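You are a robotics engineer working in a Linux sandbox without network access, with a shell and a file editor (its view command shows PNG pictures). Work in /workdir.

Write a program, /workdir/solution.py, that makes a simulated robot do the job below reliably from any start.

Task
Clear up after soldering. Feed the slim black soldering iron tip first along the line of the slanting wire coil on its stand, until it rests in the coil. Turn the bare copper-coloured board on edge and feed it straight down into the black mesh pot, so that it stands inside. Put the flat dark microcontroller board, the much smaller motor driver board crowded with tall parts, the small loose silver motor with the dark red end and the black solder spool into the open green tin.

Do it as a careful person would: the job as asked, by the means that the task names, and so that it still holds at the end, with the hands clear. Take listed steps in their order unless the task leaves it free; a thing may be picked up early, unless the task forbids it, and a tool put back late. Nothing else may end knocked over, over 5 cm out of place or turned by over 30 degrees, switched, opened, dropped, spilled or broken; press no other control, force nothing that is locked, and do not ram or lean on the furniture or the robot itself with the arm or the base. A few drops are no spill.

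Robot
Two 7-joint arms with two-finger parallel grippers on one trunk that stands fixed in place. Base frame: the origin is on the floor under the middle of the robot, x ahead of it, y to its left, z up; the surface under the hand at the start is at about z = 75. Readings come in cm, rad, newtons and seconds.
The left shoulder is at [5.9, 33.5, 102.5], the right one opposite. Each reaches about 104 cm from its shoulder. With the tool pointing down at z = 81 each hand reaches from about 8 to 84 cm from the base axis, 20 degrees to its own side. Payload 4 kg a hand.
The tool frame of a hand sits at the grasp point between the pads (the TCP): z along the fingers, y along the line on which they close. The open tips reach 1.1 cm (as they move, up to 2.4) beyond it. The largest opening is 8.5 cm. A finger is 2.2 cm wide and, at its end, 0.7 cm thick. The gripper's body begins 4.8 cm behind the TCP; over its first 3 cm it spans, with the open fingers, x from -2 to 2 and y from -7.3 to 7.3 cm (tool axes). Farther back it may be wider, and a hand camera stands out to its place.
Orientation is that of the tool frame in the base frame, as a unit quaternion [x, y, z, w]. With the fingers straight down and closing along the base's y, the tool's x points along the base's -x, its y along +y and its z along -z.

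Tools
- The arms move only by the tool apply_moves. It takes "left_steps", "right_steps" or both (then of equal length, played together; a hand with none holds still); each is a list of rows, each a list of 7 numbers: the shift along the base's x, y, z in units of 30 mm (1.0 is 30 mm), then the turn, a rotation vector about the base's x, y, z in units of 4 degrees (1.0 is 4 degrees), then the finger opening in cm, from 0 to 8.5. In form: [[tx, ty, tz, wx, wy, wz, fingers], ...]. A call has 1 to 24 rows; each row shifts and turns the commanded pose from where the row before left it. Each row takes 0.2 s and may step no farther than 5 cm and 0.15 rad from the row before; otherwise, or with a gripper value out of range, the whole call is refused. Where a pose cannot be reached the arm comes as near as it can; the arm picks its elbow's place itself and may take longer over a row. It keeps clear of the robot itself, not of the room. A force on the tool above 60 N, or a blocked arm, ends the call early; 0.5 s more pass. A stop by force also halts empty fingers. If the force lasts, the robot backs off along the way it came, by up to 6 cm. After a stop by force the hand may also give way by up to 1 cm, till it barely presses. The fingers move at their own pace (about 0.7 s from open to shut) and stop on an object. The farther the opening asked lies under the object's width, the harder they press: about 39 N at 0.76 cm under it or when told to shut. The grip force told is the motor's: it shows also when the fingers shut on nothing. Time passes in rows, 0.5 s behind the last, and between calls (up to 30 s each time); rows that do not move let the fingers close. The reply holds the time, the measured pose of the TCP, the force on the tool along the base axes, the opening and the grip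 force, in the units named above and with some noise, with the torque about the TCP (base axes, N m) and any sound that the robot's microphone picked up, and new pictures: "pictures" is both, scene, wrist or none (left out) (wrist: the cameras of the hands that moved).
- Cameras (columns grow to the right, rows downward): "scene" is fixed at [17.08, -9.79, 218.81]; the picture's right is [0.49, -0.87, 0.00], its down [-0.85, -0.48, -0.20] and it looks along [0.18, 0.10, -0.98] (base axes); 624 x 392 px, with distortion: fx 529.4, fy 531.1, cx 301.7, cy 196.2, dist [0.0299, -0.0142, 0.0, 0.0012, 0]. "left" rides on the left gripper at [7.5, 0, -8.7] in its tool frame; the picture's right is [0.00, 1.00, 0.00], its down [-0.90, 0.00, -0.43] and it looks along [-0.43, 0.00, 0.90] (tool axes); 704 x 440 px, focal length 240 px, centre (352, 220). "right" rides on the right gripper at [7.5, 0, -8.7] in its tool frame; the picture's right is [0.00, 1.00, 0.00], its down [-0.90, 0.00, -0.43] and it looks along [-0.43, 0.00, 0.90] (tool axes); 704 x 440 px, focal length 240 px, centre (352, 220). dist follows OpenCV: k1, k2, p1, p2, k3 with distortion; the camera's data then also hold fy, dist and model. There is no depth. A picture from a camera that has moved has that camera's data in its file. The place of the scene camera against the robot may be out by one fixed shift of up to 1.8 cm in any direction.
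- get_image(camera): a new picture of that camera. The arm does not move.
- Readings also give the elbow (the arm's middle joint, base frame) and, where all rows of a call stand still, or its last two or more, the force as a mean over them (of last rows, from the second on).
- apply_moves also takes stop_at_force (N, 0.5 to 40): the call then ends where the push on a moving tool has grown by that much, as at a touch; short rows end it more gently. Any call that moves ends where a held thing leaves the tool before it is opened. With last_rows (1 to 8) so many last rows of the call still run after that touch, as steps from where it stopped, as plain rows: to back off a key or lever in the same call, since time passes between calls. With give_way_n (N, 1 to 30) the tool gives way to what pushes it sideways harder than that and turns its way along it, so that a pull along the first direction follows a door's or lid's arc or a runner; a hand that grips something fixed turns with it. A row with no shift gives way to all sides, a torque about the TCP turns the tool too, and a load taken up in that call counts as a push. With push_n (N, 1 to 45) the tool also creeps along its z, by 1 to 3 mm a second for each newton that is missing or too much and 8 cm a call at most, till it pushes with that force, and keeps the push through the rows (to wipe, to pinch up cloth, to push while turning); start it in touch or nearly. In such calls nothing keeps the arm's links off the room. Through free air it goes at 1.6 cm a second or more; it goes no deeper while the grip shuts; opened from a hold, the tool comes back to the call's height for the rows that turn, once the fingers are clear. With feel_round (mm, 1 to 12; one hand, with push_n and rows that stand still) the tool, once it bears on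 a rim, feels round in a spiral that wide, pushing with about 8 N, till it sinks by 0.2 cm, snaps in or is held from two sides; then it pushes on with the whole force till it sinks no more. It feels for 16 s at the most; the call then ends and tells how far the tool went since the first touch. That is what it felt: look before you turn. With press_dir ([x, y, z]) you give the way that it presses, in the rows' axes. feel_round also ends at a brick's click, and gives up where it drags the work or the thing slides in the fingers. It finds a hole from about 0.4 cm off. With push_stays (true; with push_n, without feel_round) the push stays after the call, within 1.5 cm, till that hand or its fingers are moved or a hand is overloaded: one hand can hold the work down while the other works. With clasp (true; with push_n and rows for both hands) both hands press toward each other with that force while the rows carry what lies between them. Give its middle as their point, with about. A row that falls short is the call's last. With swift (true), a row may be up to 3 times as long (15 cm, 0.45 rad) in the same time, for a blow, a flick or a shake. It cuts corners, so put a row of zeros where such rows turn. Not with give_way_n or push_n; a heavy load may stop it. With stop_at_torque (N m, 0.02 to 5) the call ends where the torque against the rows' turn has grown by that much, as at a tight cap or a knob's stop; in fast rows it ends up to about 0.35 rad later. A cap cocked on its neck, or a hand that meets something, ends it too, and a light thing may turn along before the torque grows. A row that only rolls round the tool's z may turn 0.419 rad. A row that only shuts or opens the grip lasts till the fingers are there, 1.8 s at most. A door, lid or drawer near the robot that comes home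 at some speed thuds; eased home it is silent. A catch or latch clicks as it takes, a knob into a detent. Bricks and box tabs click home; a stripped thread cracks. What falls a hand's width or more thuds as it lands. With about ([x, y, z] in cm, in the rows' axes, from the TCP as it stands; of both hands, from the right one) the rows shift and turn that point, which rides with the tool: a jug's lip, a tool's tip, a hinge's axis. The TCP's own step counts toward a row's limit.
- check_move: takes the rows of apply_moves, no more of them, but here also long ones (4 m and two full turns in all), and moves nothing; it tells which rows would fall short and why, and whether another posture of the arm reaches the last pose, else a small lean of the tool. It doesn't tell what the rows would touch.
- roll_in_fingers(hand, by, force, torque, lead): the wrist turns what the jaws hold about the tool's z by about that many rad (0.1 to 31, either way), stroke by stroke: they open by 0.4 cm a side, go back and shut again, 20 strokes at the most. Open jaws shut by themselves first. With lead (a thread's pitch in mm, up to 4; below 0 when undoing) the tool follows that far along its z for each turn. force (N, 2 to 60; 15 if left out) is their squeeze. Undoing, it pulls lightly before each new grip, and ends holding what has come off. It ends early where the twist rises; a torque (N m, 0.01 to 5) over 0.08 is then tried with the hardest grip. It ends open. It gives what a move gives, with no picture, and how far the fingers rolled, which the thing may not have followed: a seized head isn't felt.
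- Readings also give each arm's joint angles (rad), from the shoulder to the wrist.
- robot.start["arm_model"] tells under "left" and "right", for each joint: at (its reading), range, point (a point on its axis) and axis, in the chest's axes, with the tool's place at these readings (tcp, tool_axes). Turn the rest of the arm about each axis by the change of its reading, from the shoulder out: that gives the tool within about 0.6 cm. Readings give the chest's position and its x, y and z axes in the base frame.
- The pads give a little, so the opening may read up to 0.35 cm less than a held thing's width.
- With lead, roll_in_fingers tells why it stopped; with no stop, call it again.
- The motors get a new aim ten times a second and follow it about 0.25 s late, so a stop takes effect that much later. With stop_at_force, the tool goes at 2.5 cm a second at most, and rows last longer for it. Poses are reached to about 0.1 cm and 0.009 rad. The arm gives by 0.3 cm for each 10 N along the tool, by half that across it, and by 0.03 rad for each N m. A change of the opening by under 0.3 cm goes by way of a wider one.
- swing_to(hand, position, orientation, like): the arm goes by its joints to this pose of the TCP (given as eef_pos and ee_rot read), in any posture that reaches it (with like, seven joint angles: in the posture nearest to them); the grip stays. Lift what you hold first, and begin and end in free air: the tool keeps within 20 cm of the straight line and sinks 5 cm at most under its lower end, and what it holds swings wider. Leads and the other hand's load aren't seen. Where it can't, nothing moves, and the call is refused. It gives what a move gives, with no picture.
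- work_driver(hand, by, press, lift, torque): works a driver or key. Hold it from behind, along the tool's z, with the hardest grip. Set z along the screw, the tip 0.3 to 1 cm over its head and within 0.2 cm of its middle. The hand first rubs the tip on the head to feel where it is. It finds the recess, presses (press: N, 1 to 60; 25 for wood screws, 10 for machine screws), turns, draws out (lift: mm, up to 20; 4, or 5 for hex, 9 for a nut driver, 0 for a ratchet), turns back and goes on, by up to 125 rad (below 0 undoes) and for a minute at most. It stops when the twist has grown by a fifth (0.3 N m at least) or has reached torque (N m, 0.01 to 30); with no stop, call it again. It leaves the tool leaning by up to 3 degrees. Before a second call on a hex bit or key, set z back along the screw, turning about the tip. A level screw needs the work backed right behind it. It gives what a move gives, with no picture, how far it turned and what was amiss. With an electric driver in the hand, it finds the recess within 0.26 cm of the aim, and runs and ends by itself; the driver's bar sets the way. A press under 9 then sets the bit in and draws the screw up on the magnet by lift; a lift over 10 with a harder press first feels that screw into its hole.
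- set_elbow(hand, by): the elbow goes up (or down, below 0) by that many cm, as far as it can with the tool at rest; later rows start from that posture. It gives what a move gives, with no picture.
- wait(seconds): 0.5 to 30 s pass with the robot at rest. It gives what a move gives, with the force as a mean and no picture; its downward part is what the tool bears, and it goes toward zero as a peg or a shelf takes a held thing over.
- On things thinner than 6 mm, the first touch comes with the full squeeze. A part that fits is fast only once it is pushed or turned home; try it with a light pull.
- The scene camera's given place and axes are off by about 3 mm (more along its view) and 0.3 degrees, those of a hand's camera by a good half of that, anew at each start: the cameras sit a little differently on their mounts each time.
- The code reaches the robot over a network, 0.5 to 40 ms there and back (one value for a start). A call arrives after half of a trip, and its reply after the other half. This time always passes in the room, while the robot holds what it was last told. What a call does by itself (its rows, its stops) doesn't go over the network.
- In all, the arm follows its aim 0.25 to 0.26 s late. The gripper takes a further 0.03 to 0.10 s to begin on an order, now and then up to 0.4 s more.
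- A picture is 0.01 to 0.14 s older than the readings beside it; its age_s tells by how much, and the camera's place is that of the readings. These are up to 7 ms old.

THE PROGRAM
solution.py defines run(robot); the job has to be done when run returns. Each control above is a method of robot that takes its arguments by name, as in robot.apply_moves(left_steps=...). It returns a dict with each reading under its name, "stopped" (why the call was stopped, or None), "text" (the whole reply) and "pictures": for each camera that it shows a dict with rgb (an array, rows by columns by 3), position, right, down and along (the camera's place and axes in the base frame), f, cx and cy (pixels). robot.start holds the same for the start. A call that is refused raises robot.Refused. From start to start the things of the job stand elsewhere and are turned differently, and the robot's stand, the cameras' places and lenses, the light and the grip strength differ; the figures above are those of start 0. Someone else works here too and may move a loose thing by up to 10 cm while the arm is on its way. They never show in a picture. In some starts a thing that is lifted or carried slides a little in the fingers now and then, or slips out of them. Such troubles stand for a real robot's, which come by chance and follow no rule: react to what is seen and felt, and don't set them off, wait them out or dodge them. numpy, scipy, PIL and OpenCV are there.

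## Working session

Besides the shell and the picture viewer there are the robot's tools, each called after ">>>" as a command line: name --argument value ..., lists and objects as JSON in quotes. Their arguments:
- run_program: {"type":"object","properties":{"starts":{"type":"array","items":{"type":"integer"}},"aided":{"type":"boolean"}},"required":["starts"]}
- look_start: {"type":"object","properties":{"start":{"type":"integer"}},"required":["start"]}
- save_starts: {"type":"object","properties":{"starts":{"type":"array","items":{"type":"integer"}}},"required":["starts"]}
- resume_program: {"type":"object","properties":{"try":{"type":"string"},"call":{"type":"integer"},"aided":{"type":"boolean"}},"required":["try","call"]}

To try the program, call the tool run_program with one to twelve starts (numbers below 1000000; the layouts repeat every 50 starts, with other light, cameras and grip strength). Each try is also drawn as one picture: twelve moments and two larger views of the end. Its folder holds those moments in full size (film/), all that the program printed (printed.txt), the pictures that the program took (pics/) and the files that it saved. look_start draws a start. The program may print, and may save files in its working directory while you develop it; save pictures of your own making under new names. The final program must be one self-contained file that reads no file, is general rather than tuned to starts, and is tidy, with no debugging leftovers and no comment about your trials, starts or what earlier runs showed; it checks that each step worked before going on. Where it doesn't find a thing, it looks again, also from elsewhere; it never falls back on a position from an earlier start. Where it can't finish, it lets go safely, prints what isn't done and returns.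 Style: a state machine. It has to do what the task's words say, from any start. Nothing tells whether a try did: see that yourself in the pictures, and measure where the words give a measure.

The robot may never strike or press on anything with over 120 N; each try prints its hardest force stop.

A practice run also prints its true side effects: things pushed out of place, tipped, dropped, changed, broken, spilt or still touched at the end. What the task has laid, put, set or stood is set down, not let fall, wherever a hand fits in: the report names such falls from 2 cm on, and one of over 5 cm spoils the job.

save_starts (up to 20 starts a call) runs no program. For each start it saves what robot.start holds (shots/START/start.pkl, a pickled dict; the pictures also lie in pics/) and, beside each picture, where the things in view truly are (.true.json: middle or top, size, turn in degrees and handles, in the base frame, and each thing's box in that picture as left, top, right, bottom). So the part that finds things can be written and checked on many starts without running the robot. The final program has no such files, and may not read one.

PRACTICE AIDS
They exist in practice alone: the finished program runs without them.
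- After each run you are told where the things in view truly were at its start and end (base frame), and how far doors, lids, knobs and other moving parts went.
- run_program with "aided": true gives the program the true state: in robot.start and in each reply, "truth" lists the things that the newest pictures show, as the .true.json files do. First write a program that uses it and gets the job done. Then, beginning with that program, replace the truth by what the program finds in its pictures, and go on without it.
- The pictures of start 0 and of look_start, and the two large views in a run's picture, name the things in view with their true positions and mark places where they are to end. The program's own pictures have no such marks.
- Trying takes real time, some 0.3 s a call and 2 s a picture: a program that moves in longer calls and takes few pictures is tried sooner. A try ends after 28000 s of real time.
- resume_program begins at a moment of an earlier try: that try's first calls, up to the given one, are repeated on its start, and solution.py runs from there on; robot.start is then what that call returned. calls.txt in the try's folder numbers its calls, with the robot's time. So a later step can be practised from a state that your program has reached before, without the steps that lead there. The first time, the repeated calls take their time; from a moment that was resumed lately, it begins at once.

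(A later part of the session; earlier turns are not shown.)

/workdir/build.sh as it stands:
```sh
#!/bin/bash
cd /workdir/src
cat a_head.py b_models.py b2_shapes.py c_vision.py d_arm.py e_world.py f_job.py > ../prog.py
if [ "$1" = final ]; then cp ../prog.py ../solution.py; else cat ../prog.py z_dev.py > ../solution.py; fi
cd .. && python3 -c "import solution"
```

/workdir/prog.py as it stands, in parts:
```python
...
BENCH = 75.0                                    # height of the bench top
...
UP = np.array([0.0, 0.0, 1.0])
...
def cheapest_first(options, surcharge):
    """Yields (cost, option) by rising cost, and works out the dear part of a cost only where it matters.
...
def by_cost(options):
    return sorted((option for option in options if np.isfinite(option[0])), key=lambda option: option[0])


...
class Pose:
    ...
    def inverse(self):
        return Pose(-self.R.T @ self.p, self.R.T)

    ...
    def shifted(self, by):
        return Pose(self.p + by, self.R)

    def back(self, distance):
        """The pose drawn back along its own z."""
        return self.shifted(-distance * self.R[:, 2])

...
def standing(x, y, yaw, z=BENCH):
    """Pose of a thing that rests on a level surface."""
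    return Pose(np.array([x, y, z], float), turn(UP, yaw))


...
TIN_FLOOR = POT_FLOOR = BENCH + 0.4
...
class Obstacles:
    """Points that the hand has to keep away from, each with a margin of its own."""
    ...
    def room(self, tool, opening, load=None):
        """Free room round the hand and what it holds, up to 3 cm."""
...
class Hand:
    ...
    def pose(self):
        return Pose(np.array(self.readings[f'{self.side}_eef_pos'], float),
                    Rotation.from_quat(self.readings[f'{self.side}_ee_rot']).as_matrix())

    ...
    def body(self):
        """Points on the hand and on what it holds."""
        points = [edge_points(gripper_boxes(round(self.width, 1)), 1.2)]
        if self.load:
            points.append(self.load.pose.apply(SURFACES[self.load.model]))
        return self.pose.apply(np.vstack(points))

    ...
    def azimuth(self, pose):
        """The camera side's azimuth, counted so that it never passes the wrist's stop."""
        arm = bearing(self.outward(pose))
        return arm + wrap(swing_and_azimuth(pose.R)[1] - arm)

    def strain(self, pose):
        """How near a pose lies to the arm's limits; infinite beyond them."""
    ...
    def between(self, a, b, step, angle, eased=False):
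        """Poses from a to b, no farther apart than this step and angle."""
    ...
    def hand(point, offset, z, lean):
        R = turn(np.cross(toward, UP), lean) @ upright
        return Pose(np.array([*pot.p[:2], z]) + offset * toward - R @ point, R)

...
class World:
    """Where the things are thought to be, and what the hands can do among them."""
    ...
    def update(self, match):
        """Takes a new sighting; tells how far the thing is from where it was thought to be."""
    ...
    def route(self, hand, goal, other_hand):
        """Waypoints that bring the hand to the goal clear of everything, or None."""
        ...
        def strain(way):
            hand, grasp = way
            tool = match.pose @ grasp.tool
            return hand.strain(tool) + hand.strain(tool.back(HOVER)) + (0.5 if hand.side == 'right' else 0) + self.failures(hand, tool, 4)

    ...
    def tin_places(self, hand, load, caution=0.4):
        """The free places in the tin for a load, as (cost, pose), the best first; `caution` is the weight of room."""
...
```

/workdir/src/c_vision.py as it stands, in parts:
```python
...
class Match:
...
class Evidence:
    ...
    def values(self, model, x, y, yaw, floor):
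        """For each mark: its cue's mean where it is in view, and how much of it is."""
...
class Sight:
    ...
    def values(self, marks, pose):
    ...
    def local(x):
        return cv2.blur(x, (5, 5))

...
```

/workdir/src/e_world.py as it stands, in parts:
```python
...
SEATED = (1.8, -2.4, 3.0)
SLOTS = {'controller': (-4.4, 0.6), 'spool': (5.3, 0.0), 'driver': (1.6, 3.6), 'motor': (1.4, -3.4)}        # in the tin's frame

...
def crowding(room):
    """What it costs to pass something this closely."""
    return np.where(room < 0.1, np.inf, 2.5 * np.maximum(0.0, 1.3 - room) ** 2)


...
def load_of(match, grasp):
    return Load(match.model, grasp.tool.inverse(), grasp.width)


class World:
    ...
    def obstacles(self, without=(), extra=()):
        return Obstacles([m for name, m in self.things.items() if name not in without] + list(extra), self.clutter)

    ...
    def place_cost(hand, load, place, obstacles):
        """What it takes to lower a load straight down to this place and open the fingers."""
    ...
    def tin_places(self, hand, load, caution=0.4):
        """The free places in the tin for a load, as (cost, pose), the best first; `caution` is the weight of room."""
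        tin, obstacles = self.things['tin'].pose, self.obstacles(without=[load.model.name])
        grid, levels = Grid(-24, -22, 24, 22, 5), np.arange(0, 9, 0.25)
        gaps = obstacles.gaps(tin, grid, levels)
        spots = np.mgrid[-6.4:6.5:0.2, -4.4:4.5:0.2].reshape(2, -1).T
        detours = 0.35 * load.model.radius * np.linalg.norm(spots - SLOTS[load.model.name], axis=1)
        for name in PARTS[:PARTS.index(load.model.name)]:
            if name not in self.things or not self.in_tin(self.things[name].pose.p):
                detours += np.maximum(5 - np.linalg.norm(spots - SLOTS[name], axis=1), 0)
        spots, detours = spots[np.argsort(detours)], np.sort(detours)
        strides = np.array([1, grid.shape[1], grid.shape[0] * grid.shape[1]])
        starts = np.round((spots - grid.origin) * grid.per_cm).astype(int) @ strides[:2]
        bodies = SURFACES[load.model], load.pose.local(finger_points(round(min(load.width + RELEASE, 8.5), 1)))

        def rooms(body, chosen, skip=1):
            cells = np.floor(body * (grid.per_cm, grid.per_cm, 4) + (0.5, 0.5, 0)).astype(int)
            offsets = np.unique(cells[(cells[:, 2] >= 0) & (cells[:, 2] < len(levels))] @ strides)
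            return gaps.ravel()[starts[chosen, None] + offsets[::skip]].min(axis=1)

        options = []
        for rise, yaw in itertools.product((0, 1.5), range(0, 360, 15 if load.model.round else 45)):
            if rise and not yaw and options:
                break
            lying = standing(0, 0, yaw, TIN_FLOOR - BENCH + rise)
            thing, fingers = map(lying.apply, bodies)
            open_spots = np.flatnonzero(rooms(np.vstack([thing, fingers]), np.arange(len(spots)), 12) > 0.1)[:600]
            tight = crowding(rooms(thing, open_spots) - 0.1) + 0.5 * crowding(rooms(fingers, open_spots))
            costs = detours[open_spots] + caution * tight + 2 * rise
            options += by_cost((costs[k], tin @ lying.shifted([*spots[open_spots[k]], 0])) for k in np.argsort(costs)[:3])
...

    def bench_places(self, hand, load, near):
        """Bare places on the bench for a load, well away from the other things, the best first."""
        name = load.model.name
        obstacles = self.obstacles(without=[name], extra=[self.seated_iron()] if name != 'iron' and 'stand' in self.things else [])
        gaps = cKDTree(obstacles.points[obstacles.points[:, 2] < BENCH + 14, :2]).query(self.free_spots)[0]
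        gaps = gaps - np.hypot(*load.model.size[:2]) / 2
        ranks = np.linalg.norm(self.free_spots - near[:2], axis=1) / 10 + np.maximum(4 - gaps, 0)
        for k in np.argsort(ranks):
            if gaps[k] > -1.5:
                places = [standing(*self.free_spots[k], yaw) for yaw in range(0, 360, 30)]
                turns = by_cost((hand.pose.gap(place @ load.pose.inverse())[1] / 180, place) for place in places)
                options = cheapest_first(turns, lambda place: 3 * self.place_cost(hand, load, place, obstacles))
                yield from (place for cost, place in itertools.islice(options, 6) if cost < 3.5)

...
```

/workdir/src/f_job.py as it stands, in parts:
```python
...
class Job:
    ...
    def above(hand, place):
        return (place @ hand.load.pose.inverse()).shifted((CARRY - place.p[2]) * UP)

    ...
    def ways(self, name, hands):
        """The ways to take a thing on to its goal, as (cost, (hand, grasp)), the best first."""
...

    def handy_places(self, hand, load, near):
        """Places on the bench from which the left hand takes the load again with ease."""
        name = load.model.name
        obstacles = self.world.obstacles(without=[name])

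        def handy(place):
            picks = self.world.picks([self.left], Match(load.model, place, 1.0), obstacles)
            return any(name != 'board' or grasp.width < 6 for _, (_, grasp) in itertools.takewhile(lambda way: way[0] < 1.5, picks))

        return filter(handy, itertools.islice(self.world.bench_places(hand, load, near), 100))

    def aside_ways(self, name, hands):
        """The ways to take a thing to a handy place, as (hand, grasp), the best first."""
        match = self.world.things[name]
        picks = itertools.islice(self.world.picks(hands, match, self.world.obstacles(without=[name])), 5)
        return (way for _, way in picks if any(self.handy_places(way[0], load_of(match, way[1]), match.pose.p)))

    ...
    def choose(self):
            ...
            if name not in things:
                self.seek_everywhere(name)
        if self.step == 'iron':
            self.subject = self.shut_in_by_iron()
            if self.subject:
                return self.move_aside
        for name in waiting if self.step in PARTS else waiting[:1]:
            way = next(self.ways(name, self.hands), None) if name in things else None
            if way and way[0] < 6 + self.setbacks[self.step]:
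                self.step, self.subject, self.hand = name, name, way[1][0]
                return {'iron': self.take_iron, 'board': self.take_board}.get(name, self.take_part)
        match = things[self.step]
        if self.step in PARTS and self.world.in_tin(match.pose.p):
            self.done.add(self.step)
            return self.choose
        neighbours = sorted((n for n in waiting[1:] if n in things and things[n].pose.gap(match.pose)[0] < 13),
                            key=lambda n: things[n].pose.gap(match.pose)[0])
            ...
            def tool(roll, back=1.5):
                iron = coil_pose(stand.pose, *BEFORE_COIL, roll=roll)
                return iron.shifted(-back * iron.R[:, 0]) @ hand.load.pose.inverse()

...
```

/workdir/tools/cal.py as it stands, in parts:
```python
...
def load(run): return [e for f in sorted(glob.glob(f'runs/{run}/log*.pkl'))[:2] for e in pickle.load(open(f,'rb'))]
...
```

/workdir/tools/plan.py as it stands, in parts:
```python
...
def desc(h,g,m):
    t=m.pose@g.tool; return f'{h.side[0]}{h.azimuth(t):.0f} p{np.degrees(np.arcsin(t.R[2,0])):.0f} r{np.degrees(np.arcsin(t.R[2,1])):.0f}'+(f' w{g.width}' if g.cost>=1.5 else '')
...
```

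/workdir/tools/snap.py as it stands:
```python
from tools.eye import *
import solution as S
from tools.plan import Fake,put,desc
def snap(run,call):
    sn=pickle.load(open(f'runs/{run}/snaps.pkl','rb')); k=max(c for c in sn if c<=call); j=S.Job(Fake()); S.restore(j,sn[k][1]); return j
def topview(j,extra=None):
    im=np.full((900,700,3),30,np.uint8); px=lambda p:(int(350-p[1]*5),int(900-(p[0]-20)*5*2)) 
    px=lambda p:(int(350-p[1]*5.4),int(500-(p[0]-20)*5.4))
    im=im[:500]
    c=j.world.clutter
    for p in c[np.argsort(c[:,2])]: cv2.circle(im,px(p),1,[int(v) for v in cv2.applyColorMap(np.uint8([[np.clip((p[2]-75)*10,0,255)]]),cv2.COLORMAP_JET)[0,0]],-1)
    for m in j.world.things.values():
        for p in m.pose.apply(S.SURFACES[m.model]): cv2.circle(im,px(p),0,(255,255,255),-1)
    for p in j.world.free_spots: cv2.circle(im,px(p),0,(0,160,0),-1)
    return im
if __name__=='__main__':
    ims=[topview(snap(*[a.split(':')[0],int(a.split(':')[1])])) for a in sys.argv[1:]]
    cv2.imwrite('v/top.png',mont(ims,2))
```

```bash
cd /workdir && cat >> tools/snap.py <<'E'
def snapq(run,call):
    j=snap(run,call)
    for n,h,q,p,r in pickle.load(open(f'runs/{run}/qs.pkl','rb')):
        if n<=call: j.left.readings.update({h+'_joint angles':q,h+'_eef_pos':p,h+'_ee_rot':r})
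    for h in j.hands: h.readings[h.side+'_grip_width']=h.load.width if h.load else h.aim
    return j
E
cat > /tmp/d1.py <<'E'
from tools.snap import *
j=snapq('037_start69',374); h=j.left; W=j.world
print(h.pose.p,h.azimuth(h.pose),{k:m.pose.p for k,m in W.things.items()},W.things['tin'].pose.yaw)
ob=S.Obstacles(W.things.values(),W.clutter,j.right.body())
print('room start',ob.room(h.pose,h.width,h.load))
for c,pl in itertools.islice(W.tin_places(h,h.load),14):
    g=j.above(h,pl); print(round(c,2),W.things['tin'].pose.local(pl.p),round(h.azimuth(g)),round(h.strain(g),2),round(ob.room(g,h.width,h.load),2), W.route(h,g,j.right) is not None)
for z in range(0,16,2): print(z,round(ob.room(h.pose.shifted(z*UP),h.width,h.load),2),h.strain(h.pose.shifted(z*UP)))
cv2.imwrite('v/top.png',topview(j))
E
python3 - <<'E'
exec(open('/tmp/d1.py').read())
E
```

```text
[ 58.77 -12.75  84.29] -63.033879945189476 {'tin': array([64.31, 12.52, 75.  ]), 'pot': array([ 51.14, -25.36,  75.  ]), 'stand': array([ 66.95, -12.36,  75.  ]), 'motor': array([46.29, 40.28, 75.  ]), 'iron': array([ 66.95, -14.57,  80.86]), 'controller': array([65.13,  8.72, 75.4 ]), 'spool': array([63.08, 17.4 , 75.4 ])} 103.40377416050579
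room start 3.0
0 3.0 0.06946554597554556
2 3.0 0.13094807653960044
4 3.0 0.2013445481426769
6 3.0 0.2804718453349831
8 3.0 0.3681300747992286
10 3.0 0.46410484683774744
12 3.0 0.5681695839769859
14 3.0 0.680087807607453
```

```bash
cd /workdir && cat > /tmp/d1.py <<'E'
from tools.snap import *
j=snapq('037_start69',374); h=j.left; W=j.world
old=S.World.place_cost
def pc(hand,load,place,ob):
    c=old(hand,load,place,ob); tool=place@load.pose.inverse()
    rooms=[ob.room(tool.shifted(k*UP),min(load.width+S.RELEASE,8.5),load) for k in (0,2,4,6)]
    print(W.things['tin'].pose.local(place.p),round(hand.azimuth(tool)),round(hand.strain(tool),2),round(hand.strain(tool.back(10)),2),np.round(rooms,2),c); return c
S.World.place_cost=staticmethod(pc)
print(h.load.pose.p,h.load.pose.R)
print(list(W.tin_places(h,h.load)))
cv2.imwrite('v/top.png',topview(j))
E
python3 - <<'E'
exec(open('/tmp/d1.py').read())
E
```

```text
[ 0.17 -0.    3.07] [[ 0.98 -0.    0.21]
 [ 0.   -1.   -0.  ]
 [ 0.21  0.   -0.98]]
[2.6 4.4 0.4] -167 inf inf [0.  0.  0.  1.4] inf
[2.8 4.4 0.4] -167 inf inf [0.  0.  0.  1.4] inf
[]
```

View /workdir/v/top.png

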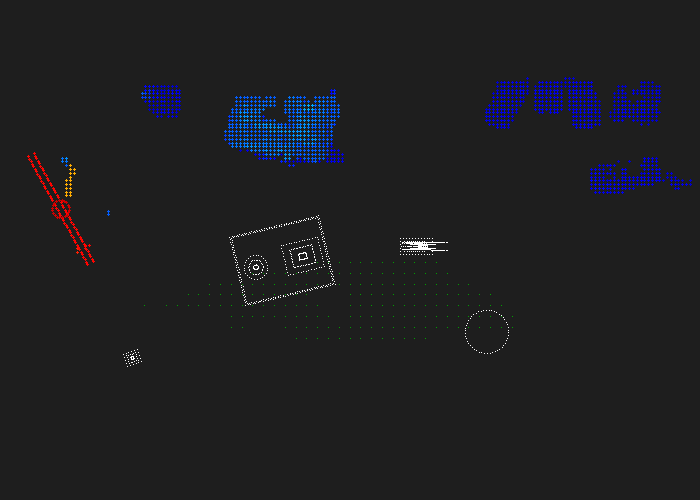

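```bash
cd /workdir && python3 - <<'E'
from tools.ed import *
between('e_world.py','''        options = []
        for rise, yaw in itertools.product((0, 1.5)''','    def bench_places','''        for rise in (0, 1.5):                   # on the floor, or else with a finger or an edge over the flat controller
            options = []
            for yaw in range(0, 360, 15 if load.model.round else 45):
                lying = standing(0, 0, yaw, TIN_FLOOR - BENCH + rise)
                thing, fingers = map(lying.apply, bodies)
                open_spots = np.flatnonzero(rooms(np.vstack([thing, fingers]), np.arange(len(spots)), 12) > 0.1)[:600]
                tight = crowding(rooms(thing, open_spots) - 0.1) + 0.5 * crowding(rooms(fingers, open_spots))
                costs = detours[open_spots] + caution * tight + 3 * rise
                options += [(costs[k], tin @ lying.shifted([*spots[open_spots[k]], 0])) for k in np.argsort(costs)[:3]]
            yield from cheapest_first(by_cost(options), lambda place: self.place_cost(hand, load, place, obstacles))

''')
between('f_job.py','    def handy_places','    def aside_ways','''    def handy(self, match):
        """Whether the left hand takes a thing from this place with ease."""
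        name = match.model.name
        picks = self.world.picks([self.left], match, self.world.obstacles(without=[name]))
        return any(name != 'board' or grasp.width < 6 for _, (_, grasp) in itertools.takewhile(lambda way: way[0] < 1.5, picks))

    def handy_places(self, hand, load, near):
        places = itertools.islice(self.world.bench_places(hand, load, near), 100)
        return (place for place in places if self.handy(Match(load.model, place, 1.0)))

''')
sub('f_job.py',"if way and way[0] < 6 + self.setbacks[self.step]:","if way and (way[0] < 6 + self.setbacks[self.step] or self.handy(things[name])):")
E
./build.sh; cat > /tmp/d1.py <<'E'
from tools.snap import *
j=snapq('037_start69',374); h=j.left; W=j.world
for c,pl in itertools.islice(W.tin_places(h,h.load),5): print(round(c,2),W.things['tin'].pose.local(pl.p),round(h.azimuth(j.above(h,pl))))
j=snapq('037_start69',328); h=j.left; W=j.world
for c,(h,g) in itertools.islice(j.ways('driver',j.hands),8): print(round(c,2),desc(h,g,W.things['driver']),g.width)
j=snapq('037_start69',428); h=j.left; W=j.world
for c,(h,g) in itertools.islice(j.ways('motor',j.hands),4): 
    print(round(c,2),desc(h,g,W.things['motor']),g.width); c,pl=next(W.tin_places(h,S.load_of(W.things['motor'],g))); print('  ',c,W.things['tin'].pose.local(pl.p))
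E
python3 - <<'E'
exec(open('/tmp/d1.py').read())
E
```

```text
5.85 [1.4 3.4 1.9] 13
5.94 [1.6 3.6 1.9] 13
6.04 [1.2 3.4 1.9] 13
6.89 [1.4 3.4 1.9] -122
7.03 [1.4 3.2 1.9] -122
3.7 l-45 p12 r10 2.3
3.95 l-45 p12 r10 2.3
4.24 l-45 p12 r10 w2.3 2.3
4.49 l-45 p12 r10 w2.3 2.3
4.76 l-44 p12 r0 2.3
4.86 l-44 p12 r0 2.3
5.3 l-44 p12 r0 2.3
5.4 l-44 p12 r0 2.3
6.36 l-72 p12 r10 2.4
   7.208108471418768 [-3.4 -4.4  0.4]
6.9 l-72 p12 r10 w2.4 2.4
   7.239456794452115 [-3.4 -4.4  0.4]
6.93 l-71 p0 r10 2.4
   8.327983603704102 [1.4 2.6 0.4]
7.03 l108 p12 r10 2.4
   7.208108471418768 [-3.4 -4.4  0.4]
```

```bash
cd /workdir && python3 - <<'E'
from tools.ed import *
sub('e_world.py',"SLOTS = {'controller': (-4.4, 0.6), 'spool': (5.3, 0.0), 'driver': (1.6, 3.6), 'motor': (1.4, -3.4)}        # in the tin's frame",
"SLOTS = {'controller': (-4.4, 0.6), 'spool': (5.3, 0.0), 'driver': (1.6, 3.6), 'motor': (1.4, 3.4)}     # on either side of the tin's long axis")
sub('e_world.py',"""        detours = 0.35 * load.model.radius * np.linalg.norm(spots - SLOTS[load.model.name], axis=1)
""","""        detours = 0.35 * load.model.radius * np.hypot(*(np.array([spots[:, 0], abs(spots[:, 1])]).T - SLOTS[load.model.name]).T)
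""")
E
./build.sh; python3 - <<'E'
exec(open('/tmp/d1.py').read())
E
(python3 -m tools.plan $(seq 0 19) > /tmp/p1.txt 2>&1 &  python3 -m tools.plan $(seq 20 39) > /tmp/p2.txt 2>&1; wait; cat /tmp/p1.txt /tmp/p2.txt | cut -c1-260)
```

```text
5.85 [1.4 3.4 1.9] 13
5.94 [1.6 3.6 1.9] 13
6.04 [1.2 3.4 1.9] 13
6.16 [ 1.6 -3.4  1.9] -32
6.24 [ 1.4 -3.4  1.9] -32
1.96 l-42 p24 r-9 w2.3 2.3
1.96 l-42 p24 r-9 w2.3 2.3
2.27 l-43 p12 r-10 2.3
2.33 l-43 p12 r-10 2.3
2.46 r-42 p24 r-9 w2.3 2.3
2.46 r-42 p24 r-9 w2.3 2.3
2.5 l-42 p24 r-9 w2.3 2.3
2.5 l-42 p24 r-9 w2.3 2.3
0.7 l-71 p0 r10 2.4
   2.1042321727257787 [2.  3.8 0.4]
1.22 l-71 p-12 r0 2.4
   2.7448804900515893 [1.4 4.2 0.4]
1.22 l109 p-12 r0 2.4
   2.7448804900515893 [1.4 4.2 0.4]
1.24 l-71 p0 r10 2.4
   2.1335828528151657 [2.  4.  0.4]
0: i; b; c @-4.0,-0.2,0.4 c2.2; s; d; mot 1.6 l-69 p0 r-20;  2s
1: i; boa 1.5 l-121 p20 r0; c @-4.0,0.2,0.4 c2.3; s; d; m;  2s
2: i; b; c @-4.0,0.2,0.4 c2.2; spo 2.2 l-77 p-34 r0 w4.4; d; mot 5.1 l71 p12 r0 @-2.8,-4.4,0.4 c6.4;  8s
3: i; ASIDE board r61 p20 r0 3cm; b; c @-4.0,0.2,0.4 c2.2; s; d; m;  1s
4: i; b; c @-4.0,0.2,0.4 c2.2; s; d; m;  1s
5: iro 3.4 l0 p10 r0; boa 2.2 l-88 p20 r0; c @-4.0,0.2,0.4 c2.2; s; d; m;  1s
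6: i; b; c @-4.0,0.2,0.4 c2.2; s; d; mot 1.4 l21 p0 r-20;  1s
7: i; b; con 4.4 l-13 p12 r0 w6.9 @-3.0,1.0,0.4 c3.9; s; d; mot 2.2 l-22 p0 r-10 @3.0,4.0,0.4 c3.4;  2s
8: i; b; c @-4.0,-0.2,0.4 c2.2; s; d; mot 4.2 l-72 p-12 r-20 w2.4;  2s
9: i; ASIDE board r-60 p-20 r0 8cm; b; c @-4.0,0.2,0.4 c2.2; s; d; m;  2s
10: ASIDE controller l-96 p0 r0 w6.9 11cm; i; b; con 2.0 l30 p12 r0 @-2.8,-0.8,0.4 c3.4; s; d; m;  3s
11: i; ASIDE board r27 p20 r0 25cm; b; c @-4.0,-0.2,0.4 c2.2; s; m; ASIDE driver r29 p24 r0 3cm; dri 2.1 l-120 p0 r-10;  11s
12: i; b; c @-4.0,0.2,0.4 c2.2; s; d; mot 2.5 l68 p24 r18 w2.4;  2s
13: i; b; c @-4.0,-0.2,0.4 c2.2; s; d; mot 1.6 l-45 p24 r9 w2.4;  2s
14: i; ASIDE board r58 p20 r0 5cm; b; c @-4.0,-0.2,0.4 c2.2; s; d; mot 1.5 l-17 p0 r-20;  2s
15: iro 2.5 l0 p10 r0; b; c @-4.0,-0.2,0.4 c2.2; s; d; m;  1s
16: i; b; c @-4.0,0.2,0.4 c2.2; s; d; m;  1s
17: i; ASIDE board r45 p20 r0 11cm; b; c @-4.0,0.2,0.4 c2.2; s; d; m;  2s
18: i; ASIDE board r38 p20 r0 5cm; b; c @-4.0,-0.2,0.4 c2.2; s; d; m;  1s
19: iro 1.7 l0 p0 r0; ASIDE board r63 p20 r0 26cm; b; c @-4.0,-0.2,0.4 c2.2; s; dri 2.1 l-44 p12 r10; m;  3s
20: iro 1.6 l0 p0 r0; ASIDE board r-55 p20 r0 w6.6 15cm; b; c @-4.0,0.2,0.4 c2.2; s; d; m;  3s
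21: iro 2.9 l0 p0 r0; b; con 1.9 l-54 p12 r0 @-3.2,-1.2,0.4 c3.4; s; d; mot 3.7 l80 p34 r8 w2.4 @0.4,-4.0,0.4 c3.7;  4s
22: i; b; con 4.4 l-117 p-24 r0 @-3.2,-1.2,0.4 c3.7; spo 1.4 l81 p34 r0; d; m;  4s
23: i; b; c @-4.0,-0.2,0.4 c2.2; s; d; mot 1.2 l-15 p0 r20;  1s
24: i; ASIDE board r-42 p-20 r0 12cm; b; c @-4.0,-0.2,0.4 c2.2; s; dri 2.1 l-62 p0 r-10; m;  3s
25: i; ASIDE board r35 p-20 r0 4cm; b; c @-4.0,0.2,0.4 c2.2; s; d; m;  2s
26: i; b; c @-4.0,0.2,0.4 c2.2; s; d; m;  1s
27: i; b; c @-4.0,0.2,0.4 c2.2; s; dri 1.5 l7 p12 r0; m;  2s
28: i; b; con 2.7 l8 p0 r0 @-4.0,-0.2,0.4 c2.2; s; d; m;  2s
29: i; ASIDE board r37 p20 r0 1cm; b; c @-4.0,0.2,0.4 c2.2; s; d; m;  2s
30: i; b; con 4.4 l-90 p-12 r0 w6.9 @-3.0,-1.0,0.4 c3.9; spo 1.4 l-27 p34 r0; d; m @3.0,-4.0,0.4 c3.3;  4s
31 incomplete
32: i; ASIDE board r-93 p-20 r0 w6.6 6cm; b; c @-4.0,0.2,0.4 c2.2; s; d; m;  2s
33: i; ASIDE board r-103 p-20 r0 8cm; b; c @-4.0,-0.2,0.4 c2.2; s; d; m;  2s
34: i; ASIDE board r41 p-20 r0 12cm; b; c @-4.0,0.2,0.4 c2.2; spo 1.4 l-82 p-24 r0; dri 2.9 r89 p24 r-9 w2.3; m;  5s
35: i; b; c @-4.0,0.2,0.4 c2.2; s; d; mot 2.4 l-12 p12 r-20 w2.4;  3s
36: i; ASIDE board r83 p-20 r0 9cm; b; c @-4.0,-0.2,0.4 c2.2; s; d; m;  2s
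37: iro 2.9 l0 p10 r0; ASIDE board r66 p-20 r0 4cm; b; c @-4.0,-0.2,0.4 c2.2; s; d; mot 2.6 l1 p34 r16 w2.4;  2s
38: i; b; c @-4.0,-0.2,0.4 c2.2; s; d; m;  2s
39: i; b; c @-4.0,-0.2,0.4 c2.2; s; d; m;  2s
```

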